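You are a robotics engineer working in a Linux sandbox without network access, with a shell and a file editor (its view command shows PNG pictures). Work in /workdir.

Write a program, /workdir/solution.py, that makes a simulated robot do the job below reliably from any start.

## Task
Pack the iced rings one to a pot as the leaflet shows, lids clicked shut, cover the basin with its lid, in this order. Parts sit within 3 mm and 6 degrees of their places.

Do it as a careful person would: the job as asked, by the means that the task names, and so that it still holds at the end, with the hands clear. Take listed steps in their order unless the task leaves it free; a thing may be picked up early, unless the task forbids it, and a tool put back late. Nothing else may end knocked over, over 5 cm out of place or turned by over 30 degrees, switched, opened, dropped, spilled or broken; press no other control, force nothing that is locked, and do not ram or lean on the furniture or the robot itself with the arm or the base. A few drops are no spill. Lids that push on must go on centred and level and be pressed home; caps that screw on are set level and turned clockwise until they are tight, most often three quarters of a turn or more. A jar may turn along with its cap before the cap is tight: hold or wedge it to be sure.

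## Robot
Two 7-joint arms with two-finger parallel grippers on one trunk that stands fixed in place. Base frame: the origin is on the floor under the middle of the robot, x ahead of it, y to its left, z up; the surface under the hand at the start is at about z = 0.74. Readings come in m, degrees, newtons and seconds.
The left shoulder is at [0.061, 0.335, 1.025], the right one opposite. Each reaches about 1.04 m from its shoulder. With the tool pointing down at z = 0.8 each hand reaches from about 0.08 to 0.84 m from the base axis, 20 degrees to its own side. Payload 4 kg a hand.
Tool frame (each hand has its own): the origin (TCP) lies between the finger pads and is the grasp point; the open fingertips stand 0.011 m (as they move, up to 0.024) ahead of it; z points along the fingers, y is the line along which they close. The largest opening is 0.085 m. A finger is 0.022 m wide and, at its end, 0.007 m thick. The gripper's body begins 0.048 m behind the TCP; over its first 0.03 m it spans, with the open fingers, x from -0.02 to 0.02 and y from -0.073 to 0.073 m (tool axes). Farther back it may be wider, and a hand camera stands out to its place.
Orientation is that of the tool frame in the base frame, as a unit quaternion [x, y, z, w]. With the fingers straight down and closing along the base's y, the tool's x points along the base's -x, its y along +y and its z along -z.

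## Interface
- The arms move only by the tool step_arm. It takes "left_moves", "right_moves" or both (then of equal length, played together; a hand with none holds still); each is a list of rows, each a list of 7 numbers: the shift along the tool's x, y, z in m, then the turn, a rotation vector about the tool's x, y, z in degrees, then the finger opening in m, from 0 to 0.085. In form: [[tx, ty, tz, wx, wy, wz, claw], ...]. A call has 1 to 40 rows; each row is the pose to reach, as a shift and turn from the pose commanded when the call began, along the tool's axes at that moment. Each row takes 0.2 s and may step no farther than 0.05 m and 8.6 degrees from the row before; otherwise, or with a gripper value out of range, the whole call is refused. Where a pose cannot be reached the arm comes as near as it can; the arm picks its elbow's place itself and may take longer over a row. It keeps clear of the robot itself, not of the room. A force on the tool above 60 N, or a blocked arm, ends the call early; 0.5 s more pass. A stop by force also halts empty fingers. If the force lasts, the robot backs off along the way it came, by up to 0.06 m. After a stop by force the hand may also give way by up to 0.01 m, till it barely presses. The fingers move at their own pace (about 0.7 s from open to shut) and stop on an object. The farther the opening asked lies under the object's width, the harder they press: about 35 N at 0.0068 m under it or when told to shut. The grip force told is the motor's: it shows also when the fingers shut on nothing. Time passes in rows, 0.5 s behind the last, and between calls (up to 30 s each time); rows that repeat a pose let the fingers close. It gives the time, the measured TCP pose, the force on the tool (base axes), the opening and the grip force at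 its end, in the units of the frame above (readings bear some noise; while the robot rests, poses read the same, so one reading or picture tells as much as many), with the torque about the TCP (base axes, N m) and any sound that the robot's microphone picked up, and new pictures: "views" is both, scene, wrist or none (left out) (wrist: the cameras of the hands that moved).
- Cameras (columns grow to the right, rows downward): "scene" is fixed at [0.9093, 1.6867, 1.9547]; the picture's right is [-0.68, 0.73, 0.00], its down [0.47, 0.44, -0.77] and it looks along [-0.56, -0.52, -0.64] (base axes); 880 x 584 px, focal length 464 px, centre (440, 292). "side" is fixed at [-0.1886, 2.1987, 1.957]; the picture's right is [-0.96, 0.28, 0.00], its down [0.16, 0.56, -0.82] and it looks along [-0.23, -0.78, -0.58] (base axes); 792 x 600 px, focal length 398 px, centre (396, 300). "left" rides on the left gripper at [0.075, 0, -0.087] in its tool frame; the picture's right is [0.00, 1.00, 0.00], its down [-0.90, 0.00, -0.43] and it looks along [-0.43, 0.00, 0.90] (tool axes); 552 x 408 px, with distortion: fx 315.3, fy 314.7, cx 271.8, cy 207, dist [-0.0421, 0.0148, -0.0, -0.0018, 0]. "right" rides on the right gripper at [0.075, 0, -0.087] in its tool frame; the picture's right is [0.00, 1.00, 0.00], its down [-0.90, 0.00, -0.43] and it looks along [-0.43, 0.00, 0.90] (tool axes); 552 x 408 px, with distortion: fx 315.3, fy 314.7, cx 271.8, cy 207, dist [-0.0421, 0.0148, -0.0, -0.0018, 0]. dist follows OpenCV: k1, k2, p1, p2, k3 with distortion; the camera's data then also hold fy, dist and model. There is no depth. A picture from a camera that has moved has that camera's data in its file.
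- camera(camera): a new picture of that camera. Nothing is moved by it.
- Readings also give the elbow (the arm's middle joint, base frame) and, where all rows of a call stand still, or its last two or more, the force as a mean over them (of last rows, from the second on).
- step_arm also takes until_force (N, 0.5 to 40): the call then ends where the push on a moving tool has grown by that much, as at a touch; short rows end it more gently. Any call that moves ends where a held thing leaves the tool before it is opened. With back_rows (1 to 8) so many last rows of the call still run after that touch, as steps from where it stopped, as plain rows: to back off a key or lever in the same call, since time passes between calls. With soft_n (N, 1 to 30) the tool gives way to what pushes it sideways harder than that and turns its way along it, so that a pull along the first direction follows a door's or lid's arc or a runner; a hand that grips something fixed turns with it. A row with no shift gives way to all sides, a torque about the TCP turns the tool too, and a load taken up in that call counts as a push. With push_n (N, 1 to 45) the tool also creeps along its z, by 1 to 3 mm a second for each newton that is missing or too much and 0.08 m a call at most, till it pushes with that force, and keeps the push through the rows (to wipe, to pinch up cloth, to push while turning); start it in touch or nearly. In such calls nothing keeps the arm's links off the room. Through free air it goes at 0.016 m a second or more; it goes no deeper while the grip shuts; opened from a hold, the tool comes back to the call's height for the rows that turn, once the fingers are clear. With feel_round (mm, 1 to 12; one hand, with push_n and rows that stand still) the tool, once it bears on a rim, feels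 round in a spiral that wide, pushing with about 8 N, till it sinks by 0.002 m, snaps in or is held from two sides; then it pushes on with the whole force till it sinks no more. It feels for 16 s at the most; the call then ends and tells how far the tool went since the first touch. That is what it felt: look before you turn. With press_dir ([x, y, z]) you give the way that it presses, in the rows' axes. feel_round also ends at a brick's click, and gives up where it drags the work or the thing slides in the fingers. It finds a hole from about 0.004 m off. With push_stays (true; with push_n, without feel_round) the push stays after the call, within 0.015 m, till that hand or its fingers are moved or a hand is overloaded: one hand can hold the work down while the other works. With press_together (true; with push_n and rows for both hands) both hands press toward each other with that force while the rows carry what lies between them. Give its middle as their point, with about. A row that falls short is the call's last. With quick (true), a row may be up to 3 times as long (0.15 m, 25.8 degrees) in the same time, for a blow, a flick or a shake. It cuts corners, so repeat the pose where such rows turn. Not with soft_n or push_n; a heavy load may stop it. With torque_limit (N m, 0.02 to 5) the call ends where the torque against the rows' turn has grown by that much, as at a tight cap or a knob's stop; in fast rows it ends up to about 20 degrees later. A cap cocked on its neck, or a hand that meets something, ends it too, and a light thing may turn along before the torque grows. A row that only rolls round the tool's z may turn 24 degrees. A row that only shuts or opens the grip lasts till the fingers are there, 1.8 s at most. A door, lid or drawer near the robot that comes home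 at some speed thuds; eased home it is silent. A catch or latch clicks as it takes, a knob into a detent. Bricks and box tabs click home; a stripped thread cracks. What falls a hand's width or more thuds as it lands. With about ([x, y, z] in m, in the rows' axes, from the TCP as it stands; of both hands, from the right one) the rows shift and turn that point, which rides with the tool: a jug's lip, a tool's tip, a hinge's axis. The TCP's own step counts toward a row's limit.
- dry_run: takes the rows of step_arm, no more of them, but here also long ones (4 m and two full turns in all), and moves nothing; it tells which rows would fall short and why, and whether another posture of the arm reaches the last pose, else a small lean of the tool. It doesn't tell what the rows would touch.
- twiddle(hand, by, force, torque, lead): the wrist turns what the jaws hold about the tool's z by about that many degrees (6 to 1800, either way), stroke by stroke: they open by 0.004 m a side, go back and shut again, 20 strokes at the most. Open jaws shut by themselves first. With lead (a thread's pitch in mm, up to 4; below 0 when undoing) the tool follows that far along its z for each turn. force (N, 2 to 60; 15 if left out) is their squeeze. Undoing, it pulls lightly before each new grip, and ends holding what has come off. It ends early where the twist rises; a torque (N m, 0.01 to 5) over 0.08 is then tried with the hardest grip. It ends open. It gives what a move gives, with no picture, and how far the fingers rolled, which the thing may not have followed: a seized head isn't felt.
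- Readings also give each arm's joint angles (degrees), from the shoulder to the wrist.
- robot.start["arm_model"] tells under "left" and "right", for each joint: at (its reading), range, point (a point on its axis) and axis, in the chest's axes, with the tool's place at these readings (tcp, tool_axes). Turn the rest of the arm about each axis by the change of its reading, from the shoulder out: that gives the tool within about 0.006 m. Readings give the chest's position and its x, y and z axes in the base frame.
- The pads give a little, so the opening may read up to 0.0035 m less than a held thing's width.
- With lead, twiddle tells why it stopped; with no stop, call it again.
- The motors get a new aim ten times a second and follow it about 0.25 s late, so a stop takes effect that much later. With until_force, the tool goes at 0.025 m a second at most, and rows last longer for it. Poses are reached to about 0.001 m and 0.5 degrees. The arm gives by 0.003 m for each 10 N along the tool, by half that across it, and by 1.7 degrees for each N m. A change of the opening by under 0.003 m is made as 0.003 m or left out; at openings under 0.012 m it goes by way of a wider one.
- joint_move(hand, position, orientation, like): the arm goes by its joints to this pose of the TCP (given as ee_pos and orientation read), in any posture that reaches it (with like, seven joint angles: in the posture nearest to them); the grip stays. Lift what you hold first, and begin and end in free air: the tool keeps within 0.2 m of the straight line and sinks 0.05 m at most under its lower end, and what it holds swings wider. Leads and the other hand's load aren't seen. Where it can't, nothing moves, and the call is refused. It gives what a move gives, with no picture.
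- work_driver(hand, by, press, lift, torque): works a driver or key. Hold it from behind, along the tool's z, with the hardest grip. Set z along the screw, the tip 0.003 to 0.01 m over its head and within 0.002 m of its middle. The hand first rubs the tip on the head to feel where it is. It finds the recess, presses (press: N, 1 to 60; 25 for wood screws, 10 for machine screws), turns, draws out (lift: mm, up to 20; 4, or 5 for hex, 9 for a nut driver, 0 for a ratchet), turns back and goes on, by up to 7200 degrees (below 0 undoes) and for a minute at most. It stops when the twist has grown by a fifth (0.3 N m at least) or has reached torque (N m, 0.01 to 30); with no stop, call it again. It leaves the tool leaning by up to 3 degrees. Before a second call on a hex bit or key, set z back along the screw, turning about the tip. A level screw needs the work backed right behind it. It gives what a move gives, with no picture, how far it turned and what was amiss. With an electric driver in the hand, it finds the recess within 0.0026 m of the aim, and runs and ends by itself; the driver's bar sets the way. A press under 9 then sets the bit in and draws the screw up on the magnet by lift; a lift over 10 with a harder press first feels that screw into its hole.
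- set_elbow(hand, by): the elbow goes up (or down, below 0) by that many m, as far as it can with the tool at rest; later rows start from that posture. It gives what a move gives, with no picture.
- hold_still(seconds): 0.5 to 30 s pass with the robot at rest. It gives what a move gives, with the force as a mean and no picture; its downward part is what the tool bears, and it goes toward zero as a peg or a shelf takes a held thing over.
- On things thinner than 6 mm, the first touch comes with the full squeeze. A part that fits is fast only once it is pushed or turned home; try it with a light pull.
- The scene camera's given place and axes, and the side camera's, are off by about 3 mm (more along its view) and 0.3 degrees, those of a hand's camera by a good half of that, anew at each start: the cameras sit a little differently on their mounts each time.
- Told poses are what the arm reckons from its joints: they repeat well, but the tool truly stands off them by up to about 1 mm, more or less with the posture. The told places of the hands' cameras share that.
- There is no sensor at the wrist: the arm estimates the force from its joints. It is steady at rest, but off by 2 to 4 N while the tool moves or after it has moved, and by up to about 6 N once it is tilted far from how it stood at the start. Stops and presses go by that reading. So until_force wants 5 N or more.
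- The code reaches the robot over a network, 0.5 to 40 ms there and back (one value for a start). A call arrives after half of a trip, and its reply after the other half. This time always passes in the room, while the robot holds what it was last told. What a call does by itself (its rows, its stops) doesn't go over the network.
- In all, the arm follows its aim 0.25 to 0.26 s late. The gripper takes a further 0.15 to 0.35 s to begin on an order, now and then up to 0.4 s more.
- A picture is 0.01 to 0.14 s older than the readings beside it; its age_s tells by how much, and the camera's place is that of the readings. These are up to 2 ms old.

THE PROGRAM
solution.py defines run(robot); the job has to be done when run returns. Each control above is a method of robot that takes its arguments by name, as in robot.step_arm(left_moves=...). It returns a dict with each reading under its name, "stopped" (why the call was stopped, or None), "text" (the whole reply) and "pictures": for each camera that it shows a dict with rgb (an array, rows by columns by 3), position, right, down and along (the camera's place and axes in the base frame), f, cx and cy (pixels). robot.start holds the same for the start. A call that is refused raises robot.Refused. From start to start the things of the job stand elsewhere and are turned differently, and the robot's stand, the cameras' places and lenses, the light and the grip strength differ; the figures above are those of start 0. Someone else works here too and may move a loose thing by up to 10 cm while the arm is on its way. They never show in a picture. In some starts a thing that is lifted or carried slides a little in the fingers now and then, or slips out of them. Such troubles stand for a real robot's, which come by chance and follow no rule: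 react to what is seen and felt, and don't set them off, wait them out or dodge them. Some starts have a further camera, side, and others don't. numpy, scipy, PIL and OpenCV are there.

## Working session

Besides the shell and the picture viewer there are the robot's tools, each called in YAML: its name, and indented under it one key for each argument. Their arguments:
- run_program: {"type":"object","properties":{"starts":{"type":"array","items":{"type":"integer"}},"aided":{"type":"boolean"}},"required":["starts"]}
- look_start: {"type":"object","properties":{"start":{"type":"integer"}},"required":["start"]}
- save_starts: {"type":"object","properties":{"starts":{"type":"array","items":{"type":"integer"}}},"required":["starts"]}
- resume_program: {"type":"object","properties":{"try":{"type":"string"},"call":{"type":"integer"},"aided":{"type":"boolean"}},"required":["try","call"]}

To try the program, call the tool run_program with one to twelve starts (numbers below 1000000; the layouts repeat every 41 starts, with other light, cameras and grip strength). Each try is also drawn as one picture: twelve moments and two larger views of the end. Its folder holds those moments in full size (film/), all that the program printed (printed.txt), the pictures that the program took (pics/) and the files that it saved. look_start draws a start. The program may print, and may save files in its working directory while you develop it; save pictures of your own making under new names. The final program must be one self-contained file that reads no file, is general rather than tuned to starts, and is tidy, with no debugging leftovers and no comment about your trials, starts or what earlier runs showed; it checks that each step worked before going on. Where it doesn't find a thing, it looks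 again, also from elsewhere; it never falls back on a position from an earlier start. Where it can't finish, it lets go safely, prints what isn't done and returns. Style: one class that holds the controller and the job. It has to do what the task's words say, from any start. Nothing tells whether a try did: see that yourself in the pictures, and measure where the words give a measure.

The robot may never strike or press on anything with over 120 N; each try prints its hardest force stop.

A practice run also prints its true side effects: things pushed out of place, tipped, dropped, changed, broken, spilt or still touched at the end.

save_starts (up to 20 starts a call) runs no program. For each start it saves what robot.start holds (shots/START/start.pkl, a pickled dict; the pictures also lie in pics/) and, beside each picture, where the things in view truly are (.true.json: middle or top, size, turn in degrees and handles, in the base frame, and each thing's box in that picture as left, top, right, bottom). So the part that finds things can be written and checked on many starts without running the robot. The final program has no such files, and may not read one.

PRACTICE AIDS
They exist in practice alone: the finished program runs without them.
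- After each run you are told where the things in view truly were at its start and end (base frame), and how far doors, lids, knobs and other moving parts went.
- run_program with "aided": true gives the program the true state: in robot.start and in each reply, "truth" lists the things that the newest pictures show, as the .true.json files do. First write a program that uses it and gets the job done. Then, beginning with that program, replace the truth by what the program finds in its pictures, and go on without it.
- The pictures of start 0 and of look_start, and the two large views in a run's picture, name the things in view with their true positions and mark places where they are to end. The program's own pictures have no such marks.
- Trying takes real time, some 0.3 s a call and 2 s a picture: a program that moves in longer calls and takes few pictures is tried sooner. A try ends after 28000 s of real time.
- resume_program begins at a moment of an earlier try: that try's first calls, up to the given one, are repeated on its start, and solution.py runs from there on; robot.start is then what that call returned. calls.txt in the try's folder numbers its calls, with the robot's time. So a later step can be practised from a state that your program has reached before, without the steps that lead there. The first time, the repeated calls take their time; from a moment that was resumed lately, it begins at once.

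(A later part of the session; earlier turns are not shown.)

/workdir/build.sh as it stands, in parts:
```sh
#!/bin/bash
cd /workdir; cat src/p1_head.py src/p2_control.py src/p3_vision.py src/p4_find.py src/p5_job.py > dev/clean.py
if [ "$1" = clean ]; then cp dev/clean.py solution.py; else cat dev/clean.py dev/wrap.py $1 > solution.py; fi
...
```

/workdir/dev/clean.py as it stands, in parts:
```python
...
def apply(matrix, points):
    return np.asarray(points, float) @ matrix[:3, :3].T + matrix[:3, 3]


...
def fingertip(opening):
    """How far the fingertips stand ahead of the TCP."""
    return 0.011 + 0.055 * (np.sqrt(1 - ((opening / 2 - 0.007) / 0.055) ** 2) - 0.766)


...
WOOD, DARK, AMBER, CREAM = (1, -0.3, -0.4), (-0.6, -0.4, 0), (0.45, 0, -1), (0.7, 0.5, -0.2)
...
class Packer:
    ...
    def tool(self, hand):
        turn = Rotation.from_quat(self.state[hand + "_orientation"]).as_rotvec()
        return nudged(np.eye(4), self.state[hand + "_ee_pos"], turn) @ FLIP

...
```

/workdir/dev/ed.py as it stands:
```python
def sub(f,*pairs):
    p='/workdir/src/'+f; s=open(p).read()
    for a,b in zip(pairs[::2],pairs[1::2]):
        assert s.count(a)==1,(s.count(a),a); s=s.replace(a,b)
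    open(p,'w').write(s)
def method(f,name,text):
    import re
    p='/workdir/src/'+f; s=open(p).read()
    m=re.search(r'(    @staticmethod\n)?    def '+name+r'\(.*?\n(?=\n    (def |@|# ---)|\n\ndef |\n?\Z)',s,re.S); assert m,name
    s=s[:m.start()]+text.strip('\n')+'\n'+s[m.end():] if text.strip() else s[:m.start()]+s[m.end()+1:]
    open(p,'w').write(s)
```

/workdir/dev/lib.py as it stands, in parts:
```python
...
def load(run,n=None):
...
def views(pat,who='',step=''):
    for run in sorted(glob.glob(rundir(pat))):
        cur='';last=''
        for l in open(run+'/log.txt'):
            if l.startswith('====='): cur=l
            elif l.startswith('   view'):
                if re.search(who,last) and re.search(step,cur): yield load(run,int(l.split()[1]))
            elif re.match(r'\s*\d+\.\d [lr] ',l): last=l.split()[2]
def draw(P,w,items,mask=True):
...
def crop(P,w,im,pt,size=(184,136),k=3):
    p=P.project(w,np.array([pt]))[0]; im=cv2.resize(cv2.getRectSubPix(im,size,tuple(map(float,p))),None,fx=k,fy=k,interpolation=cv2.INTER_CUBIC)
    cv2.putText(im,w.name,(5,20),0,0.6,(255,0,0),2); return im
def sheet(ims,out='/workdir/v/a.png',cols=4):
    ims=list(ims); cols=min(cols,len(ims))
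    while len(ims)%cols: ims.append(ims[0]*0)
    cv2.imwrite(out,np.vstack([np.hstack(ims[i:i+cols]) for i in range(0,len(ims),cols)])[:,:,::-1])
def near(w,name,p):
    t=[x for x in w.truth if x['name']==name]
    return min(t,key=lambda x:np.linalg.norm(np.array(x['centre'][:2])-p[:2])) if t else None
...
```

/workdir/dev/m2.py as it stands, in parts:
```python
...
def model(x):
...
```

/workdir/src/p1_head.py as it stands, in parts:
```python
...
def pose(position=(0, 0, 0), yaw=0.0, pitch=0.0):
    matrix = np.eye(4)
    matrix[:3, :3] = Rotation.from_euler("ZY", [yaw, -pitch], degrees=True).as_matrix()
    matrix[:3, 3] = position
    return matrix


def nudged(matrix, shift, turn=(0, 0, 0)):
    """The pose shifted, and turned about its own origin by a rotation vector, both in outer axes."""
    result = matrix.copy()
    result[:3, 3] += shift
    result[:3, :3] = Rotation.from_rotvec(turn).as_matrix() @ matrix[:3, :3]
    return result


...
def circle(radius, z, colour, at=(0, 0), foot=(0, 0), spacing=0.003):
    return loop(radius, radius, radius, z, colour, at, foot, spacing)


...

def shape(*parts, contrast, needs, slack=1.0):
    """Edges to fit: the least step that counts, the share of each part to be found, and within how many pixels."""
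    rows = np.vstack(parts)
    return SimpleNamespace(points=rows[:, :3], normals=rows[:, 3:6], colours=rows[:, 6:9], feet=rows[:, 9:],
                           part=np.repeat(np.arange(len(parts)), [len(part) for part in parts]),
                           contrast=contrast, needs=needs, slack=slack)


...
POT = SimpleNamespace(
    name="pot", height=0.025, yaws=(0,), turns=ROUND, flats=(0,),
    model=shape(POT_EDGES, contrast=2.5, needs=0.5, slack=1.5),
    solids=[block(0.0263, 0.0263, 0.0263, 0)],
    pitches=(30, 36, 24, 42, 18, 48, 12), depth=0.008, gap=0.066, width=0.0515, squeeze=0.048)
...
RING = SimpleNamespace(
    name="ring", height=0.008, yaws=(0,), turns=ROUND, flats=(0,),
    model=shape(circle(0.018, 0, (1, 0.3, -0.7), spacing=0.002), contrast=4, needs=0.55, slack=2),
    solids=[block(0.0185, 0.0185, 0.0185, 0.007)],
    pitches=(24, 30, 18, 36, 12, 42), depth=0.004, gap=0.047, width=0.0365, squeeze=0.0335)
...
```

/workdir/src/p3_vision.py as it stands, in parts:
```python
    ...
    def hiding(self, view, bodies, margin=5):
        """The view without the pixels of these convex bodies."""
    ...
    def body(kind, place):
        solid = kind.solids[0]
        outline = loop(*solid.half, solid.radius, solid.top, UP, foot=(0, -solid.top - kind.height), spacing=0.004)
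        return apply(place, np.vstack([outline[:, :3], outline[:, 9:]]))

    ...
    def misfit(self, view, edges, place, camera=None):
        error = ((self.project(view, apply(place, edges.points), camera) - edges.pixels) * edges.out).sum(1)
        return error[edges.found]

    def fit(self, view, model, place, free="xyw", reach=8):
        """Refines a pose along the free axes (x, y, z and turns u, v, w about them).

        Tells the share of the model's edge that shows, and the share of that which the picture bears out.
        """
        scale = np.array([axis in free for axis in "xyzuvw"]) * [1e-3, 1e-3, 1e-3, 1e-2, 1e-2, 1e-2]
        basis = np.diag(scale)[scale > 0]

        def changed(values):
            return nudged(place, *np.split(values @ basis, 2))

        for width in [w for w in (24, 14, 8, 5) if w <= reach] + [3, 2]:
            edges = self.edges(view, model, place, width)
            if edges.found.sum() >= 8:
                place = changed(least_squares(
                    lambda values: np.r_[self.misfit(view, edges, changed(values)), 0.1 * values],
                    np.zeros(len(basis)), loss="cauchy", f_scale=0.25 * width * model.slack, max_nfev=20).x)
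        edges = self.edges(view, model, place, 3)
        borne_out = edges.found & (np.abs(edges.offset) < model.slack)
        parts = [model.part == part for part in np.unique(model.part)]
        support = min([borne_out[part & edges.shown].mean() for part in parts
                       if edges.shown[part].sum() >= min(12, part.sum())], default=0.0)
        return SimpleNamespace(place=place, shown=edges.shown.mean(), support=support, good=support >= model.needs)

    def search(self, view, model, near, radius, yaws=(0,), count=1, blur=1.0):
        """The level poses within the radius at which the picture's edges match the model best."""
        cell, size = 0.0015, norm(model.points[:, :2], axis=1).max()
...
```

```bash
cd /workdir; cat > dev/r2.py <<'E'
exec(open('/workdir/dev/lib.py').read())
last={}
for f in sorted(glob.glob('/workdir/runs/013_start0/v*.pkl'))[44:]:
    d=pickle.load(open(f,'rb')); t=d['state'].get('truth') or []; t=t['things'] if isinstance(t,dict) else t
    out=[]
    for r in t:
        if r['name']=='iced ring' and r['centre'][1]<.25 and r['centre'][2]<.78:
            ps=[p for p in t if p['name']=='biscuit pot' and np.linalg.norm(np.array(p['centre'][:2])-r['centre'][:2])<.02]
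            out.append(f"{r['centre']} y{r['yaw']:.0f} t{r['tilt']} pot{ps[0]['centre'][:2] if ps else ''}")
    if out: print(f[-8:-4],d['state']['time_s'],' | '.join(sorted(out,reverse=True)[:4]))
E
python3 dev/r2.py | cut -c1-250; cat runs/013_start0/printed.txt; sed -n '/===== fill pot 6/,$p' runs/013_start0/log.txt | grep -v "fit RING notice" | cut -c1-200 | head -40
```

```text
v047 285.1 [0.703, 0.162, 0.758] y158 t0 pot[0.703, 0.16]
v048 289.4 [0.703, 0.162, 0.758] y158 t0 pot[0.703, 0.16]
v049 294.0 [0.703, 0.162, 0.758] y158 t0 pot[0.703, 0.16]
v050 302.6 [0.703, 0.162, 0.758] y158 t0 pot[0.703, 0.16]
v051 308.4 [0.703, 0.162, 0.758] y158 t0 pot[0.703, 0.16]
v052 314.6 [0.703, 0.162, 0.758] y158 t0 pot[0.703, 0.16] | [0.698, 0.081, 0.758] y12 t0 pot[0.7, 0.08]
v053 327.1 [0.703, 0.162, 0.758] y158 t0 pot[0.703, 0.16] | [0.698, 0.081, 0.758] y12 t0 pot[0.7, 0.08]
v054 331.6 [0.703, 0.162, 0.758] y158 t0 pot[0.703, 0.16] | [0.698, 0.081, 0.758] y12 t0 pot[0.7, 0.08]
v055 341.3 [0.703, 0.162, 0.758] y158 t0 pot[0.703, 0.16] | [0.698, 0.081, 0.758] y12 t0 pot[0.7, 0.08]
v056 346.9 [0.703, 0.162, 0.758] y158 t0 pot[0.703, 0.16] | [0.698, 0.081, 0.758] y12 t0 pot[0.7, 0.08]
v057 352.5 [0.703, 0.162, 0.758] y158 t0 pot[0.703, 0.16] | [0.7, 0.08, 0.773] y160 t0 pot[0.7, 0.08] | [0.699, 0.081, 0.758] y12 t0 pot[0.7, 0.08]
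v058 373.6 [0.703, 0.162, 0.758] y158 t0 pot[0.703, 0.16] | [0.7, 0.08, 0.773] y160 t0 pot[0.7, 0.08] | [0.699, 0.081, 0.758] y12 t0 pot[0.7, 0.08]
v059 378.0 [0.703, 0.162, 0.758] y158 t0 pot[0.703, 0.16] | [0.7, 0.08, 0.773] y160 t0 pot[0.7, 0.08] | [0.699, 0.081, 0.758] y12 t0 pot[0.7, 0.08]
v060 388.0 [0.703, 0.162, 0.758] y158 t0 pot[0.703, 0.16] | [0.7, 0.08, 0.773] y160 t0 pot[0.7, 0.08] | [0.699, 0.081, 0.758] y12 t0 pot[0.7, 0.08]
v061 393.8 [0.703, 0.162, 0.758] y158 t0 pot[0.703, 0.16] | [0.7, 0.08, 0.773] y160 t0 pot[0.7, 0.08] | [0.699, 0.081, 0.758] y12 t0 pot[0.7, 0.08]
v062 399.6 [0.703, 0.162, 0.758] y158 t0 pot[0.703, 0.16] | [0.7, 0.08, 0.773] y160 t0 pot[0.7, 0.08] | [0.699, 0.081, 0.758] y12 t0 pot[0.7, 0.08] | [0.695, -0.002, 0.758] y-118 t0 pot[0.697, 0.001]
v063 404.8 [0.703, 0.162, 0.758] y158 t0 pot[0.703, 0.16] | [0.7, 0.08, 0.773] y160 t0 pot[0.7, 0.08] | [0.699, 0.081, 0.758] y12 t0 pot[0.7, 0.08] | [0.695, -0.002, 0.758] y-118 t0 pot[0.697, 0.001]
v064 409.3 [0.703, 0.162, 0.758] y158 t0 pot[0.703, 0.16] | [0.7, 0.08, 0.773] y160 t0 pot[0.7, 0.08] | [0.699, 0.081, 0.758] y12 t0 pot[0.7, 0.08] | [0.695, -0.002, 0.758] y-118 t0 pot[0.697, 0.001]
v065 417.1 [0.703, 0.162, 0.758] y158 t0 pot[0.703, 0.16] | [0.7, 0.08, 0.773] y160 t0 pot[0.7, 0.08] | [0.699, 0.081, 0.758] y12 t0 pot[0.7, 0.08] | [0.695, -0.002, 0.758] y-118 t0 pot[0.697, 0.001]
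v066 422.7 [0.703, 0.162, 0.758] y158 t0 pot[0.703, 0.16] | [0.7, 0.08, 0.773] y160 t0 pot[0.7, 0.08] | [0.699, 0.081, 0.758] y12 t0 pot[0.7, 0.08] | [0.695, -0.002, 0.758] y-118 t0 pot[0.697, 0.001]
v067 428.5 [0.703, 0.162, 0.758] y158 t0 pot[0.703, 0.16] | [0.7, 0.08, 0.773] y160 t0 pot[0.7, 0.08] | [0.699, 0.081, 0.758] y12 t0 pot[0.7, 0.08] | [0.695, -0.002, 0.758] y-118 t0 pot[0.697, 0.001]
v068 434.1 [0.703, 0.162, 0.758] y158 t0 pot[0.703, 0.16] | [0.7, 0.08, 0.773] y160 t0 pot[0.7, 0.08] | [0.699, 0.081, 0.758] y12 t0 pot[0.7, 0.08] | [0.695, -0.002, 0.758] y-118 t0 pot[0.697, 0.001]
v069 438.7 [0.703, 0.162, 0.758] y158 t0 pot[0.703, 0.16] | [0.7, 0.08, 0.773] y160 t0 pot[0.7, 0.08] | [0.699, 0.081, 0.758] y12 t0 pot[0.7, 0.08] | [0.695, -0.002, 0.758] y-118 t0 pot[0.697, 0.001]
v070 449.6 [0.703, 0.162, 0.758] y158 t0 pot[0.703, 0.16] | [0.7, 0.08, 0.773] y160 t0 pot[0.7, 0.08] | [0.699, 0.081, 0.758] y12 t0 pot[0.7, 0.08] | [0.695, -0.002, 0.758] y-118 t0 pot[0.697, 0.001]
v071 455.1 [0.703, 0.162, 0.758] y158 t0 pot[0.703, 0.16] | [0.7, 0.08, 0.773] y160 t0 pot[0.7, 0.08] | [0.699, 0.081, 0.758] y12 t0 pot[0.7, 0.08] | [0.695, -0.002, 0.758] y-118 t0 pot[0.697, 0.001]
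v072 460.9 [0.703, 0.162, 0.758] y158 t0 pot[0.703, 0.16] | [0.7, 0.08, 0.773] y160 t0 pot[0.7, 0.08] | [0.699, 0.081, 0.758] y12 t0 pot[0.7, 0.08] | [0.695, -0.002, 0.758] y-118 t0 pot[0.697, 0.001]
v073 465.7 [0.703, 0.162, 0.758] y158 t0 pot[0.703, 0.16] | [0.7, 0.08, 0.773] y160 t0 pot[0.7, 0.08] | [0.699, 0.081, 0.758] y12 t0 pot[0.7, 0.08] | [0.695, -0.002, 0.758] y-118 t0 pot[0.697, 0.001]
v074 468.1 [0.703, 0.162, 0.758] y158 t0 pot[0.703, 0.16] | [0.7, 0.08, 0.773] y160 t0 pot[0.7, 0.08] | [0.699, 0.081, 0.758] y12 t0 pot[0.7, 0.08] | [0.695, -0.002, 0.758] y-118 t0 pot[0.697, 0.001]
v075 471.1 [0.703, 0.162, 0.758] y158 t0 pot[0.703, 0.16] | [0.7, 0.08, 0.773] y160 t0 pot[0.7, 0.08] | [0.699, 0.081, 0.758] y12 t0 pot[0.7, 0.08] | [0.695, -0.002, 0.758] y-118 t0 pot[0.697, 0.001]
v076 474.2 [0.703, 0.162, 0.758] y158 t0 pot[0.703, 0.16] | [0.7, 0.08, 0.773] y160 t0 pot[0.7, 0.08] | [0.699, 0.081, 0.758] y12 t0 pot[0.7, 0.08] | [0.695, -0.002, 0.758] y-118 t0 pot[0.697, 0.001]
v077 477.8 [0.703, 0.162, 0.758] y158 t0 pot[0.703, 0.16] | [0.7, 0.08, 0.773] y160 t0 pot[0.7, 0.08] | [0.699, 0.081, 0.758] y12 t0 pot[0.7, 0.08] | [0.695, -0.002, 0.758] y-118 t0 pot[0.697, 0.001]
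v078 483.9 [0.703, 0.162, 0.758] y158 t0 pot[0.703, 0.16] | [0.7, 0.08, 0.773] y160 t0 pot[0.7, 0.08] | [0.699, 0.081, 0.758] y12 t0 pot[0.7, 0.08] | [0.695, -0.002, 0.758] y-118 t0 pot[0.697, 0.001]
v079 487.8 [0.703, 0.162, 0.758] y158 t0 pot[0.703, 0.16] | [0.7, 0.08, 0.773] y160 t0 pot[0.7, 0.08] | [0.699, 0.081, 0.758] y12 t0 pot[0.7, 0.08] | [0.695, -0.002, 0.758] y-118 t0 pot[0.697, 0.001]
v080 490.1 [0.703, 0.162, 0.758] y158 t0 pot[0.703, 0.16] | [0.7, 0.08, 0.773] y160 t0 pot[0.7, 0.08] | [0.699, 0.081, 0.758] y12 t0 pot[0.7, 0.08] | [0.695, -0.002, 0.758] y-118 t0 pot[0.697, 0.001]
v081 493.2 [0.703, 0.162, 0.758] y158 t0 pot[0.703, 0.16] | [0.7, 0.08, 0.773] y160 t0 pot[0.7, 0.08] | [0.699, 0.081, 0.758] y12 t0 pot[0.7, 0.08] | [0.695, -0.002, 0.758] y-118 t0 pot[0.697, 0.001]
v082 496.2 [0.703, 0.162, 0.758] y158 t0 pot[0.703, 0.16] | [0.7, 0.08, 0.773] y160 t0 pot[0.7, 0.08] | [0.699, 0.081, 0.758] y12 t0 pot[0.7, 0.08] | [0.695, -0.002, 0.758] y-118 t0 pot[0.697, 0.001]
v083 499.8 [0.703, 0.162, 0.758] y158 t0 pot[0.703, 0.16] | [0.7, 0.08, 0.773] y160 t0 pot[0.7, 0.08] | [0.699, 0.081, 0.758] y12 t0 pot[0.7, 0.08] | [0.695, -0.002, 0.758] y-118 t0 pot[0.697, 0.001]
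v084 506.0 [0.703, 0.162, 0.758] y158 t0 pot[0.703, 0.16] | [0.7, 0.08, 0.773] y160 t0 pot[0.7, 0.08] | [0.699, 0.081, 0.758] y12 t0 pot[0.7, 0.08] | [0.695, -0.002, 0.758] y-118 t0 pot[0.697, 0.001]
v085 509.9 [0.703, 0.162, 0.758] y158 t0 pot[0.703, 0.16] | [0.7, 0.08, 0.773] y160 t0 pot[0.7, 0.08] | [0.699, 0.081, 0.758] y12 t0 pot[0.7, 0.08] | [0.695, -0.002, 0.758] y-118 t0 pot[0.697, 0.001]
v086 512.2 [0.703, 0.162, 0.758] y158 t0 pot[0.703, 0.16] | [0.7, 0.08, 0.773] y160 t0 pot[0.7, 0.08] | [0.699, 0.081, 0.758] y12 t0 pot[0.7, 0.08] | [0.695, -0.002, 0.758] y-118 t0 pot[0.697, 0.001]
v087 515.4 [0.703, 0.162, 0.758] y158 t0 pot[0.703, 0.16] | [0.7, 0.08, 0.773] y160 t0 pot[0.7, 0.08] | [0.699, 0.081, 0.758] y12 t0 pot[0.7, 0.08] | [0.695, -0.002, 0.758] y-118 t0 pot[0.697, 0.001]
v088 518.4 [0.703, 0.162, 0.758] y158 t0 pot[0.703, 0.16] | [0.7, 0.08, 0.773] y160 t0 pot[0.7, 0.08] | [0.699, 0.081, 0.758] y12 t0 pot[0.7, 0.08] | [0.695, -0.002, 0.758] y-118 t0 pot[0.697, 0.001]
v089 521.9 [0.703, 0.162, 0.758] y158 t0 pot[0.703, 0.16] | [0.7, 0.08, 0.773] y160 t0 pot[0.7, 0.08] | [0.699, 0.081, 0.758] y12 t0 pot[0.7, 0.08] | [0.695, -0.002, 0.758] y-118 t0 pot[0.697, 0.001]
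v090 528.0 [0.703, 0.162, 0.758] y158 t0 pot[0.703, 0.16] | [0.7, 0.08, 0.773] y160 t0 pot[0.7, 0.08] | [0.699, 0.081, 0.758] y12 t0 pot[0.7, 0.08] | [0.695, -0.002, 0.758] y-118 t0 pot[0.697, 0.001]
v091 532.0 [0.703, 0.162, 0.758] y158 t0 pot[0.703, 0.16] | [0.7, 0.08, 0.773] y160 t0 pot[0.7, 0.08] | [0.699, 0.081, 0.758] y12 t0 pot[0.7, 0.08] | [0.695, -0.002, 0.758] y-118 t0 pot[0.697, 0.001]
v092 534.3 [0.703, 0.162, 0.758] y158 t0 pot[0.703, 0.16] | [0.7, 0.08, 0.773] y160 t0 pot[0.7, 0.08] | [0.699, 0.081, 0.758] y12 t0 pot[0.7, 0.08] | [0.695, -0.002, 0.758] y-118 t0 pot[0.697, 0.001]
v093 537.6 [0.703, 0.162, 0.758] y158 t0 pot[0.703, 0.16] | [0.7, 0.08, 0.773] y160 t0 pot[0.7, 0.08] | [0.699, 0.081, 0.758] y12 t0 pot[0.7, 0.08] | [0.695, -0.002, 0.758] y-118 t0 pot[0.697, 0.001]
v094 540.6 [0.703, 0.162, 0.758] y158 t0 pot[0.703, 0.16] | [0.7, 0.08, 0.773] y160 t0 pot[0.7, 0.08] | [0.699, 0.081, 0.758] y12 t0 pot[0.7, 0.08] | [0.695, -0.002, 0.758] y-118 t0 pot[0.697, 0.001]
v095 544.2 [0.703, 0.162, 0.758] y158 t0 pot[0.703, 0.16] | [0.7, 0.08, 0.773] y160 t0 pot[0.7, 0.08] | [0.699, 0.081, 0.758] y12 t0 pot[0.7, 0.08] | [0.695, -0.002, 0.758] y-118 t0 pot[0.697, 0.001]
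v096 550.4 [0.703, 0.162, 0.758] y158 t0 pot[0.703, 0.16] | [0.7, 0.08, 0.773] y160 t0 pot[0.7, 0.08] | [0.699, 0.081, 0.758] y12 t0 pot[0.7, 0.08] | [0.695, -0.002, 0.758] y-118 t0 pot[0.697, 0.001]
v097 554.2 [0.703, 0.162, 0.758] y158 t0 pot[0.703, 0.16] | [0.7, 0.08, 0.773] y160 t0 pot[0.7, 0.08] | [0.699, 0.081, 0.758] y12 t0 pot[0.7, 0.08] | [0.695, -0.002, 0.758] y-118 t0 pot[0.697, 0.001]
v098 556.6 [0.703, 0.162, 0.758] y158 t0 pot[0.703, 0.16] | [0.7, 0.08, 0.773] y160 t0 pot[0.7, 0.08] | [0.699, 0.081, 0.758] y12 t0 pot[0.7, 0.08] | [0.695, -0.002, 0.758] y-118 t0 pot[0.697, 0.001]
v099 559.7 [0.703, 0.162, 0.758] y158 t0 pot[0.703, 0.16] | [0.7, 0.08, 0.773] y160 t0 pot[0.7, 0.08] | [0.699, 0.081, 0.758] y12 t0 pot[0.7, 0.08] | [0.695, -0.002, 0.758] y-118 t0 pot[0.697, 0.001]
v100 562.8 [0.703, 0.162, 0.758] y158 t0 pot[0.703, 0.16] | [0.7, 0.08, 0.773] y160 t0 pot[0.7, 0.08] | [0.699, 0.081, 0.758] y12 t0 pot[0.7, 0.08] | [0.695, -0.002, 0.758] y-118 t0 pot[0.697, 0.001]
v101 566.2 [0.703, 0.162, 0.758] y158 t0 pot[0.703, 0.16] | [0.7, 0.08, 0.773] y160 t0 pot[0.7, 0.08] | [0.699, 0.081, 0.758] y12 t0 pot[0.7, 0.08] | [0.695, -0.002, 0.758] y-118 t0 pot[0.697, 0.001]
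fill pot 2: the ring is not in its pot
fill pot 6: no green ring is to be seen
fill pot 6: no green ring is to be seen
fill pot 6: no green ring is to be seen
fill pot 6: no green ring is to be seen
fill pot 6: no green ring is to be seen
Not done: fill pot 6, shut pot 1, shut pot 2, shut pot 3, shut pot 4, shut pot 5, shut pot 6, set the sign up, cover the basin.
===== fill pot 6 360
 465.7 l set_ring>fetch>gather>overlook>travel n21 p [0.5374 0.4726 0.8992] y0 pi26 e [ 0.1 -0.4  0.6] 0.2 F [-1.6, -0.7, -0.1] w 0.0848 0.0 q [-43  26 -27 115   8  18  14] ey 0.46 
   view 73
 468.1 l set_ring>fetch>gather>overlook>travel n8 p [0.6369 0.473  0.8958] y0 pi25 e [-0.4 -0.   0.2] 0.3 F [-0.3, -2.5, -1.8] w 0.0848 0.1 q [-31  35 -20  97  10  26   8] ey 0.46 
   view 74
 471.1 l set_ring>fetch>gather>overlook>travel n12 p [0.4374 0.4732 0.8955] y0 pi25 e [ 0.1  0.2 -0.1] 0.3 F [-3.2, -1.7, -0.2] w 0.0848 0.0 q [-62  19 -39 130   2  12  25] ey 0.45 
   view 75
 474.2 l set_ring>fetch>gather>overlook>travel n11 p [0.5374 0.593  0.8989] y-0 pi26 e [ 0.1 -0.   0.3] 0.1 F [-0.8, -2.8, 2.2] w 0.0848 0.1 q [-61  34 -34 103   9  27  27] ey 0.54 
   view 76
 477.8 l set_ring>fetch>gather>overlook>travel n14 p [0.5371 0.3529 0.8984] y-0 pi26 e [-0.2 -0.1 -0.2] 0.2 F [-0.9, -1.1, 0.4] w 0.0848 0.1 q [-14  21 -13 120  12  14  -8] ey 0.37 
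   view 77
!!!! RuntimeError('no green ring is to be seen')
 479.3 l recover n4 p [0.5371 0.353  0.8984] y-0 pi26 e [-0.   0.1  0. ] 0.0 F [-0.9, -1.0, 0.4] w 0.0848 0.0 q [-14  21 -13 120  12  14  -8] ey 0.37 
 480.6 l recover>travel n4 p [0.5371 0.3529 0.8984] y-0 pi26 e [-0. -0.  0.] 0.0 F [-0.9, -1.1, 0.3] w 0.0848 0.0 q [-14  21 -13 120  12  14  -8] ey 0.37 
 483.9 l set_ring>fetch>gather>find_again>find>overlook>travel n14 p [0.5161 0.4727 1.1084] y-0 pi26 e [-0.3 -0.3  0.7] 0.2 F [-0.8, -2.6, -1.8] w 0.0848 0.1 q [-44   7 -22  94  -8  56  25] ey 0.37 
   view 78
     fit BASIN spot ok sup 1.00 sh 1.00 [0.5923 0.4734 0.7964] y53.3 d [0.2 0.4 0. ] 
 487.8 l set_ring>fetch>gather>overlook>travel n13 p [0.5372 0.4732 0.8988] y-0 pi26 e [-0.3 -0.2  0.2] 0.3 F [-1.0, -2.8, -0.5] w 0.0848 0.0 q [-39  25 -21 115  -1  18  22] ey 0.44 
   view 79
 490.1 l set_ring>fetch>gather>overlook>travel n8 p [0.6375 0.4742 0.8951] y-0 pi26 e [-0.   0.8 -0.5] 0.3 F [-1.9, -2.9, -0.5] w 0.0848 0.0 q [-28  34 -14  97   1  25  16] ey 0.44 
   view 80
 493.2 l set_ring>fetch>gather>overlook>travel n12 p [0.4378 0.4727 0.8956] y-0 pi26 e [ 0.3 -0.7 -0. ] 0.3 F [0.0, -2.8, -1.4] w 0.0848 0.1 q [-59  18 -35 130  -7  12  34] ey 0.44 
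   view 81
 496.2 l set_ring>fetch>gather>overlook>travel n11 p [0.5368 0.5939 0.8991] y0 pi26 e [-0.7  0.5  0.5] 0.2 F [0.5, -2.8, 0.0] w 0.0848 0.1 q [-56  32 -27 104  -1  26  36] ey 0.52 
   view 82
 499.8 l set_ring>fetch>gather>overlook>travel n14 p [0.5376 0.3536 0.8984] y0 pi26 e [ 0.1  0.2 -0.2] 0.2 F [0.7, -0.9, 1.6] w 0.0848 0.1 q [ -9  20  -6 120   3  14   1] ey 0.36 
   view 83
!!!! RuntimeError('no green ring is to be seen')
 501.4 l recover n4 p [0.5375 0.3536 0.8985] y0 pi26 e [-0.1  0.   0.1] 0.0 F [0.7, -0.9, 1.6] w 0.0848 0.1 q [ -9  20  -6 120   3  14   1] ey 0.36 
 502.7 l recover>travel n4 p [0.5375 0.3536 0.8985] y0 pi26 e [-0.1  0.   0.1] 0.0 F [0.7, -0.9, 1.6] w 0.0848 0.0 q [ -9  20  -6 120   3  14   1] ey 0.36 
 506.0 l set_ring>fetch>gather>find_again>find>overlook>travel n14 p [0.5178 0.473  1.108 ] y0 pi26 e [ 1.2 -0.4  0.3] 0.2 F [-0.6, -3.5, -2.3] w 0.0848 0.0 q [-33   6 -10  94 -10  56  27] ey 0.36 
   view 84
     fit BASIN spot ok sup 1.00 sh 1.00 [0.5921 0.4734 0.7963] y53.3 d [-0.2 -0.  -0.1] 
 509.9 l set_ring>fetch>gather>overlook>travel n13 p [0.5368 0.4734 0.8989] y-0 pi25 e [-0.5  0.   0.3] 0.3 F [0.2, -1.4, 0.2] w 0.0848 0.0 q [-34  24 -14 115 -11  19  32] ey 0.43 
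   view 85
 512.2 l set_ring>fetch>gather>overlook>travel n8 p [0.6374 0.4736 0.8958] y0 pi26 e [0.1 0.2 0.2] 0.3 F [-1.8, -2.1, 0.4] w 0.0848 0.1 q [-23  33  -7  98  -8  25  24] ey 0.42 
   view 86
 515.4 l set_ring>fetch>gather>overlook>travel n12 p [0.4375 0.4735 0.8958] y-0 pi25 e [0.2 0.1 0.2] 0.3 F [-2.2, -3.9, -1.2] w 0.0848 0.0 q [-54  17 -28 130 -17  14  45] ey 0.43 
   view 87
 518.4 l set_ring>fetch>gather>overlook>travel n11 p [0.5369 0.5936 0.8985] y-0 pi25 e [-0.4  0.2 -0.1] 0.3 F [-1.7, -4.5, -0.1] w 0.0848 0.0 q [-51  31 -20 103 -10  27  45] ey 0.5 
```

```bash
cd /workdir; cat > dev/edit1.py <<'E'
exec(open('/workdir/dev/ed.py').read())
sub('p1_head.py',
'''def shape(*parts, contrast, needs, slack=1.0):
    """Edges to fit: the least step that counts, the share of each part to be found, and within how many pixels."""''',
'''def shape(*parts, contrast, needs, slack=1.0, rough=0.0):
    """Edges to fit, with the least step in colour that counts and the share of each part that has to be found.

    slack (pixels) and rough (metres) tell how far a found edge may lie from the model's.
    """''',
'contrast=contrast, needs=needs, slack=slack)','contrast=contrast, needs=needs, slack=slack, rough=rough)')
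method('p3_vision.py','fit','''
    def fit(self, view, model, place, free="xyw", reach=8):
        """Refines a pose along the free axes (x, y, z and turns u, v, w about them).

        Tells the share of the model's edge that shows, and the share of that which the picture bears out.
        """
        scale = np.array([axis in free for axis in "xyzuvw"]) * [1e-3, 1e-3, 1e-3, 1e-2, 1e-2, 1e-2]
        basis = np.diag(scale)[scale > 0]
        rough = model.rough * view.focal[0] / norm((place - view.camera)[:3, 3])

        def changed(values):
            return nudged(place, *np.split(values @ basis, 2))

        for width in [w for w in (24, 14, 8, 5) if w <= reach] + [3, 2]:
            edges = self.edges(view, model, place, width + rough)
            if edges.found.sum() >= 8:
                place = changed(least_squares(
                    lambda values: np.r_[self.misfit(view, edges, changed(values)), 0.1 * values],
                    np.zeros(len(basis)), loss="cauchy", f_scale=0.25 * width * model.slack + rough, max_nfev=20).x)
        edges = self.edges(view, model, place, 3 + rough)
        borne_out = edges.found & (np.abs(edges.offset) < model.slack + rough)
        parts = [model.part == part for part in np.unique(model.part)]
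        support = min([borne_out[part & edges.shown].mean() for part in parts
                       if edges.shown[part].sum() >= min(12, part.sum())], default=0.0)
        return SimpleNamespace(place=place, shown=edges.shown.mean(), support=support, good=support >= model.needs)
''')
E
python3 dev/edit1.py; cat > dev/r3.py <<'E'
exec(open('/workdir/dev/lib.py').read())
V=list(views('013_start0','line_up>lower|release>rise|line_up>travel','fill'))
for col,r,rough in [((0.2,0,0.8),.018,0),((0.2,0,0.8),.018,.0012),((-.3,0,1),.018,.0012),((-.3,0,1),.0185,.0012),((-.5,0,1),.0185,.0012),((-.3,0,1),.0185,.002),((0,0,1),.0185,.0015)]:
    M=shape(circle(r,0,col,spacing=.002),contrast=4,needs=.5,slack=1.5,rough=rough); E=[];S=[];FP=[];H=[]
    for P,w in V:
        for t in w.truth:
            if t['name']!='iced ring' or t['centre'][1]>.3: continue
            c=np.array(t['centre']); held=c[2]>.78
            if abs(c[2]-.773)<.003 or c[2]>.8 or (not held and 'release' not in w.who and 0): continue
            p=near(w,'biscuit pot',c)
            if not p or norm(np.array(p['centre'][:2])-c[:2])>.01 or (not held and abs(p['centre'][1]-.08)+abs(p['centre'][0]-.7)<.005 and int(w.name[3:6])>53): continue
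            v=w if held or not P.load else P.hiding(w,[P.body(RING,w.tool@P.load.held)])
            sp=P.fit(P.hiding(w,[P.body(RING,w.tool@P.load.held)]) if P.load else w,POT.model,pose([*p['centre'][:2],.772]),'xy',reach=5)
            s=P.fit(v,M,pose([*sp.place[:2,3],c[2]+.0005]),'xy',reach=14)
            if s.shown<.7 or not sp.good: continue
            e=((s.place-sp.place)[:2,3]-(c-p['centre'])[:2])*1e3
            (H if held else E).append(e); S.append(s.support)
    E=np.array(E); H=np.array(H)
    print(col,r,rough,'n',len(E),'mean',E.mean(0).round(2),'sd',E.std(0).round(2),'max',norm(E,axis=1).max().round(1),'held',H.round(1).tolist(),'sup',np.min(S).round(2),np.median(S).round(2))
E
python3 dev/r3.py
```

```text
(0.2, 0, 0.8) 0.018 0 n 18 mean [ 1.12 -0.35] sd [2.02 2.44] max 6.6 held [[0.5, 0.4], [2.4, -1.6], [0.7, 1.1], [0.6, 0.3], [-0.6, -0.3], [1.7, 0.1]] sup 0.41 0.71
(0.2, 0, 0.8) 0.018 0.0012 n 18 mean [ 1.12 -0.06] sd [2.   2.36] max 6.5 held [[0.0, 0.3], [1.9, -1.0], [0.9, 0.5], [0.6, 0.3], [-0.7, -0.1], [1.6, 0.2]] sup 0.59 0.95
(-0.3, 0, 1) 0.018 0.0012 n 18 mean [ 1.07 -0.92] sd [1.81 2.84] max 7.4 held [[0.2, 0.4], [1.8, -1.0], [0.9, 0.3], [0.8, 0.3], [-0.7, -0.1], [1.6, 0.1]] sup 0.57 0.96
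(-0.3, 0, 1) 0.0185 0.0012 n 18 mean [ 0.95 -1.19] sd [1.72 2.44] max 6.6 held [[0.1, 0.2], [1.5, -1.0], [0.6, -0.0], [-0.7, -0.3], [1.6, 0.0]] sup 0.62 0.96
(-0.5, 0, 1) 0.0185 0.0012 n 18 mean [ 0.71 -1.11] sd [1.53 2.43] max 6.5 held [[0.2, 0.2], [1.4, -1.1], [0.8, -0.3], [0.7, -0.0], [-0.7, -0.3], [1.5, 0.0]] sup 0.62 0.98
(-0.3, 0, 1) 0.0185 0.002 n 18 mean [ 1.1  -0.85] sd [1.57 1.97] max 6.1 held [[0.1, 0.2], [1.5, -1.6], [0.6, 0.0], [-0.8, -0.4], [1.5, -0.0]] sup 0.68 0.95
(0, 0, 1) 0.0185 0.0015 n 18 mean [ 0.9 -1.6] sd [1.71 2.64] max 6.7 held [[0.0, 0.1], [1.6, -1.7], [0.5, -0.0], [-0.8, -0.3], [1.6, 0.0]] sup 0.62 0.93
```

```bash
cd /workdir; cat > dev/r3.py <<'E'
exec(open('/workdir/dev/lib.py').read())
V=list(views('013_start0','line_up>lower|release>rise','fill'))
M=shape(circle(.0182,0,(-.4,0,1),spacing=.002),contrast=4,needs=.5,slack=1.5,rough=.0012); ims=[]
for P,w in V:
    c=(w.tool@P.load.held)[:3,3] if P.load else apply(w.tool,[0,0,-0.07])
    t=near(w,'iced ring',c); p=near(w,'biscuit pot',c); c=np.array(t['centre'])
    sp=P.fit(P.hiding(w,[P.body(RING,w.tool@P.load.held)]) if P.load else w,POT.model,pose([*p['centre'][:2],.772]),'xy',reach=5)
    s=P.fit(w,M,pose([*sp.place[:2,3],c[2]+.0005]),'xy',reach=14)
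    print(w.name,'rel',((s.place-sp.place)[:2,3]*1e3).round(1),'true',((c-p['centre'])[:2]*1e3).round(),'poterr',((sp.place[:2,3]-p['centre'][:2])*1e3).round(1),'ringerr',((s.place[:2,3]-c[:2])*1e3).round(1),round(s.support,2),round(sp.support,2),round(sp.shown,2),'yaw',t['yaw'], 'intool',(apply(inv(w.tool),s.place[:3,3])*1e3).round(1))
    ims.append(cv2.resize(crop(P,w,draw(P,w,[(M,s.place),(POT.model,sp.place)],False),c,(140,120),3),(390,330)))
sheet(ims[:12])
E
python3 dev/r3.py
```

```text
0/v046 fill pot 1 rel [-0.8 -1.7] true [-1. -2.] poterr [-0.5 -1.9] ringerr [-0.3 -1.6] 1.0 0.52 0.28 yaw 160.0 intool [ -7.4  -1.9 -20.8]
0/v047 fill pot 1 rel [-0.3  1.6] true [0. 2.] poterr [-0.1 -1.3] ringerr [-0.4 -1.7] 1.0 0.97 1.0 yaw 158.0 intool [-34.3   0.7 -79.3]
0/v051 fill pot 2 rel [ 0.6 -2.9] true [-1. -2.] poterr [-0.6 -1.8] ringerr [ 1.  -2.6] 0.98 0.73 0.36 yaw 11.0 intool [ -7.4  -2.  -20.9]
0/v052 fill pot 2 rel [0.5 2.8] true [-2.  1.] poterr [ 0.4 -1.7] ringerr [2.9 0.1] 0.86 0.65 0.98 yaw 12.0 intool [-49.3   0.8 -69. ]
0/v056 fill pot 2 rel [ 1.9 -2.1] true [ 1. -2.] poterr [-0.4 -1.5] ringerr [ 0.5 -1.5] 0.98 0.86 0.42 yaw 160.0 intool [ -7.   -1.6 -20.4]
0/v057 fill pot 2 rel [ 0.6 -0.2] true [0. 0.] poterr [ 0.3 -1.2] ringerr [ 0.8 -1.4] 1.0 0.75 1.0 yaw 160.0 intool [-36.8  -1.1 -60.7]
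0/v061 fill pot 3 rel [-1.2 -1.8] true [-2. -2.] poterr [-1.3 -1.7] ringerr [-0.5 -1.5] 1.0 0.57 0.27 yaw -119.0 intool [ -6.9  -2.  -20.8]
0/v062 fill pot 3 rel [-2.  -2.1] true [-2. -3.] poterr [-0.9 -2.3] ringerr [-0.9 -1.4] 0.98 0.91 1.0 yaw -118.0 intool [-33.5  -4.7 -79.1]
0/v066 fill pot 4 rel [ 0.3 -2.2] true [ 1. -2.] poterr [ 0.8 -2.1] ringerr [ 0.1 -2.3] 0.98 0.75 0.31 yaw -110.0 intool [ -3.3  -2.1 -20.9]
0/v067 fill pot 4 rel [0.6 0.4] true [1. 0.] poterr [-0.  -1.7] ringerr [-0.4 -1.3] 1.0 0.79 1.0 yaw -113.0 intool [-23.9  -0.8 -82.5]
0/v071 fill pot 5 rel [ 1.6 -2.9] true [ 0. -3.] poterr [-0.4 -1.9] ringerr [ 1.1 -1.8] 1.0 0.73 0.54 yaw -120.0 intool [ -6.7  -1.6 -21.2]
0/v072 fill pot 5 rel [0.4 3. ] true [0. 3.] poterr [-0.2 -2. ] ringerr [ 0.2 -1.9] 1.0 0.87 1.0 yaw -122.0 intool [-45.1   2.  -73.1]
```

View /workdir/v/a.png

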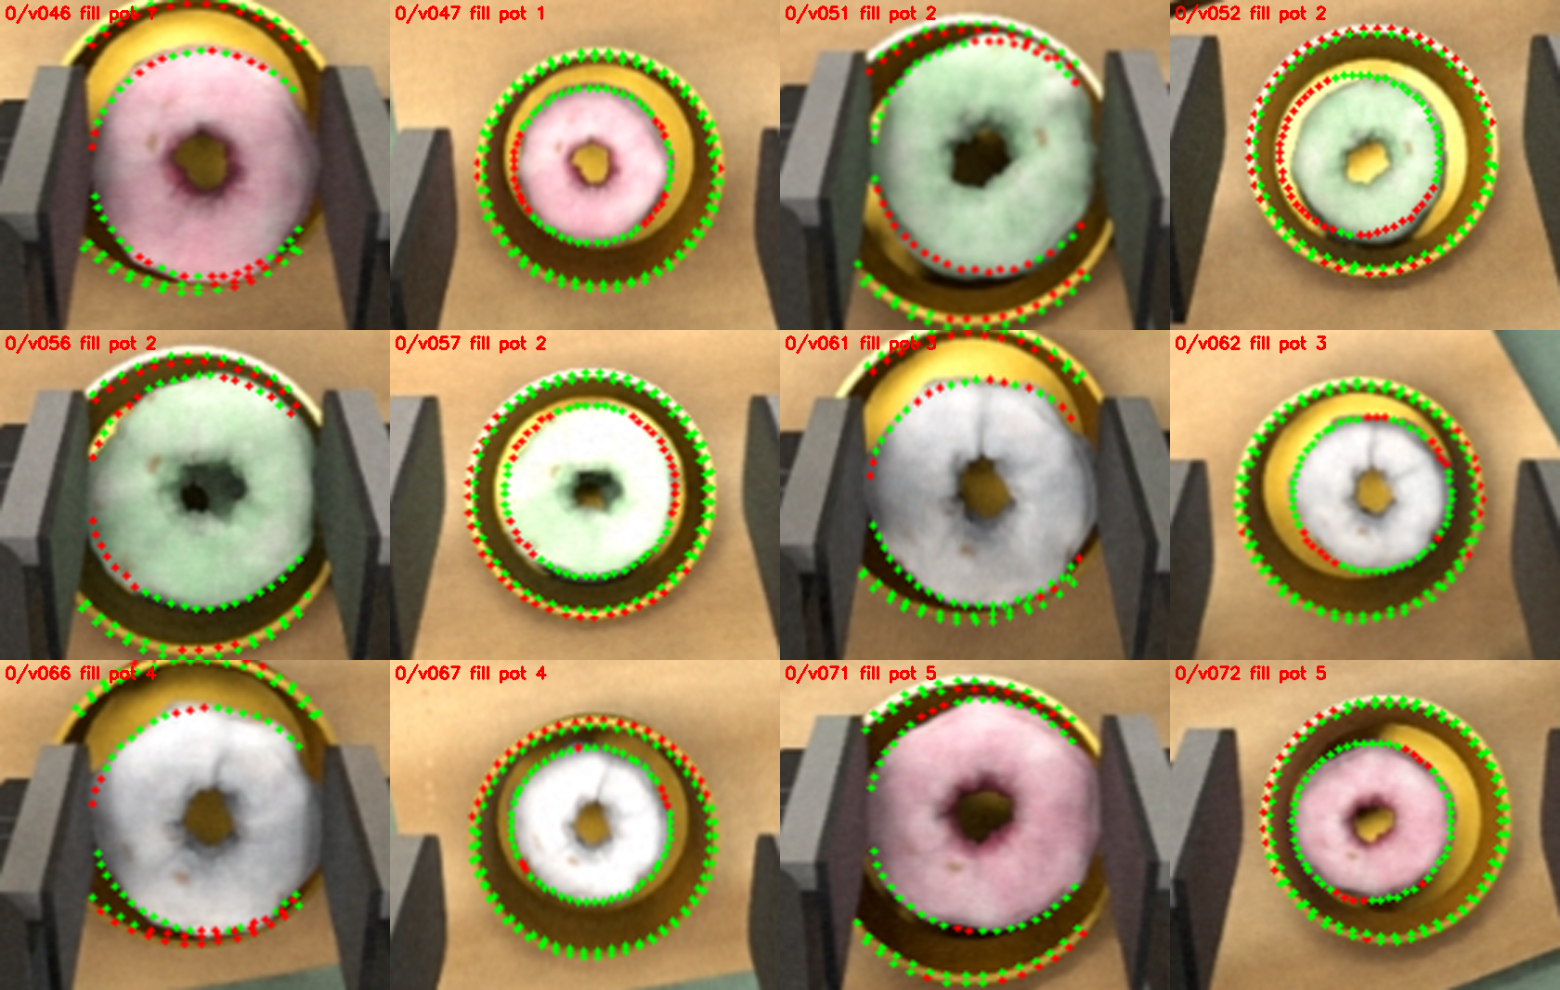

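```bash
cd /workdir; cat > dev/r4.py <<'E'
exec(open('/workdir/dev/lib.py').read())
V=list(views('013_start0','line_up>lower|release>rise','fill'))
for col in [(-.4,0,1),(-.7,0,1),(-.5,-.3,1),(-.5,-.5,1),(-1,0,1),(-.7,-.2,1)]:
  for reach in (8,):
    M=shape(circle(.0182,0,col,spacing=.002),contrast=3,needs=.5,slack=1.5,rough=.0012); o=[];S=[]
    for P,w in V:
        c=(w.tool@P.load.held)[:3,3] if P.load else apply(w.tool,[0,0,-0.07])
        t=near(w,'iced ring',c); p=near(w,'biscuit pot',c); c=np.array(t['centre'])
        s=P.fit(w,M,pose([p['centre'][0],p['centre'][1]-.0017,c[2]+.0005]),'xy',reach=reach)
        o.append((s.place[:2,3]-c[:2])*1e3+[0,1.7]); S.append(s.support)
    print(col,reach,norm(o,axis=1).round(1),np.round(S,2))
# fingers
def tips(opening):
    half,tip=opening/2,fingertip(opening)
    rows=[[x,s*half,-tip,0,-s,0,*DARK,x,s*half,-tip] for s in(-1,1) for x in np.arange(-.009,.0091,.001)]
    front=[[.011,s*(half+y),-tip,1,0,0,*DARK,.011,s*(half+y),-tip] for s in(-1,1) for y in np.arange(.001,.0061,.001)]
    return shape(np.array(rows),np.array(front),contrast=3,needs=.6)
ims=[]
for P,w in list(views('013_start0','release>rise','fill|set pot'))+list(views('013_start0','calibrate')):
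    w.free[:]=1; w.camera=w.told; M=tips(w.d['state'][w.d['hand']+'_width'])
    T=w.tool; s=P.fit(w,M,T,'xyz',reach=8); s2=P.fit(w,M,T,'xy',reach=8)
    mt=inv(w.tool)@w.told@P.mount[w.hand]@inv(w.told)@w.tool
    print(w.name,w.hand,w.d['state'][w.d['hand']+'_width'],((inv(T)@s.place)[:3,3]*1e3).round(1),round(s.support,2),((inv(T)@s2.place)[:3,3]*1e3).round(1),'mount moves tip by',((apply(mt,[0,0,-.02])-[0,0,-.02])*1e3).round(1))
    ims.append(crop(P,w,draw(P,w,[(M,s.place)],False),apply(T,[0,0,-.02]),(330,110),1.5))
sheet(ims[4:16],cols=3)
E
python3 dev/r4.py
```

```text
(-0.4, 0, 1) 8 [0.3 0.4 1.4 3.4 0.6 0.9 0.6 0.9 0.7 0.5 1.1 0.3] [1.   1.   0.98 0.84 0.98 1.   1.   0.98 0.98 1.   1.   1.  ]
(-0.7, 0, 1) 8 [0.3 0.3 1.1 2.5 0.4 0.8 0.5 0.7 0.6 0.4 1.1 0.6] [1.   1.   1.   0.96 0.98 1.   1.   1.   0.98 1.   1.   1.  ]
(-0.5, -0.3, 1) 8 [0.3 0.3 1.1 1.8 0.3 0.6 0.5 0.7 0.6 0.4 0.9 0.6] [1.   1.   0.9  0.88 0.93 1.   0.95 1.   0.98 1.   1.   1.  ]
(-0.5, -0.5, 1) 8 [0.2 0.4 1.5 0.7 6.  0.5 0.9 0.8 0.6 0.4 0.9 0.6] [0.9  1.   0.72 1.   0.5  1.   0.9  1.   0.9  1.   0.9  0.95]
(-1, 0, 1) 8 [0.3 0.4 1.6 0.6 6.  0.5 0.9 0.8 0.6 0.4 0.9 0.6] [0.88 1.   0.81 0.98 0.54 1.   0.9  1.   0.9  1.   0.92 0.95]
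(-0.7, -0.2, 1) 8 [0.2 0.4 1.4 0.8 6.  0.5 0.6 0.7 0.6 0.4 0.8 0.6] [0.95 1.   0.9  1.   0.54 1.   0.93 1.   0.95 1.   1.   0.96]
0/v016 set pot 1 right 0.0659 [-1.9  1.1 -0.7] 0.92 [-1.   1.4  0.6] mount moves tip by [-0.4 -1.1  0.5]
0/v021 set pot 2 right 0.0659 [-1.5  0.8 -0.6] 0.92 [-0.8  1.   0.5] mount moves tip by [-0.4 -1.1  0.5]
0/v026 set pot 3 right 0.0659 [-1.5  0.5 -0.1] 0.67 [-1.   0.6  0.6] mount moves tip by [-0.4 -1.1  0.5]
0/v031 set pot 4 right 0.0666 [-2.3  1.  -1.5] 0.92 [-1.   1.6  0.5] mount moves tip by [-0.4 -1.1  0.5]
0/v036 set pot 5 right 0.0659 [-1.9  1.  -0.3] 0.92 [-1.2  1.2  0.7] mount moves tip by [-0.4 -1.1  0.5]
0/v041 set pot 6 right 0.0659 [-1.2  1.1 -0.4] 0.75 [-0.8  1.1  0.2] mount moves tip by [-0.4 -1.1  0.5]
0/v047 fill pot 1 left 0.0467 [-1.3 -3.1 -4.7] 0.97 [ 1.1 -2.2 -0.5] mount moves tip by [-0.2  1.4  4.6]
0/v052 fill pot 2 left 0.0467 [-0.9 -3.3 -4.5] 0.75 [ 1.1 -3.9 -1. ] mount moves tip by [-0.2  1.5  4.6]
0/v057 fill pot 2 left 0.0467 [-1.3 -2.7 -4.8] 1.0 [ 1.1 -1.8 -0.8] mount moves tip by [-0.2  1.5  4.6]
0/v062 fill pot 3 left 0.0467 [-0.9 -3.2 -4.5] 1.0 [ 1.4 -2.3 -0.6] mount moves tip by [-0.2  1.5  4.6]
0/v067 fill pot 4 left 0.0477 [-1.6 -3.  -5.2] 1.0 [ 1.2 -2.  -0.4] mount moves tip by [-0.2  1.4  4.6]
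0/v072 fill pot 5 left 0.0467 [-0.8 -3.2 -4.5] 0.83 [ 1.3 -2.4 -0.9] mount moves tip by [-0.2  1.5  4.6]
0/v002 check the right camera right 0.0851 [-2.3  0.7 -0.7] 0.5 [ 1.3  0.7 -0.7] mount moves tip by [-0. -0. -0.]
0/v003 check the right camera right 0.0851 [-2.2  0.9 -0.4] 0.5 [ 0.4  0.9 -0.4] mount moves tip by [-0. -0.  0.]
0/v004 check the right camera right 0.0851 [-1.9  0.9 -0.5] 0.75 [ 0.4  0.9 -0.4] mount moves tip by [-0.  0. -0.]
0/v005 check the left camera left 0.0851 [ 1.3 -1.2 -0.7] 0.42 [ 1.3 -1.1 -0.7] mount moves tip by [0. 0. 0.]
0/v006 check the left camera left 0.0851 [-0.6 -0.9  0.3] 0.08 [-0.5 -0.8  0.5] mount moves tip by [-0.  0. -0.]
0/v007 check the left camera left 0.0851 [ 1.1 -0.9 -0.5] 0.32 [ 0.8 -1.1 -0.8] mount moves tip by [-0.  0.  0.]
```

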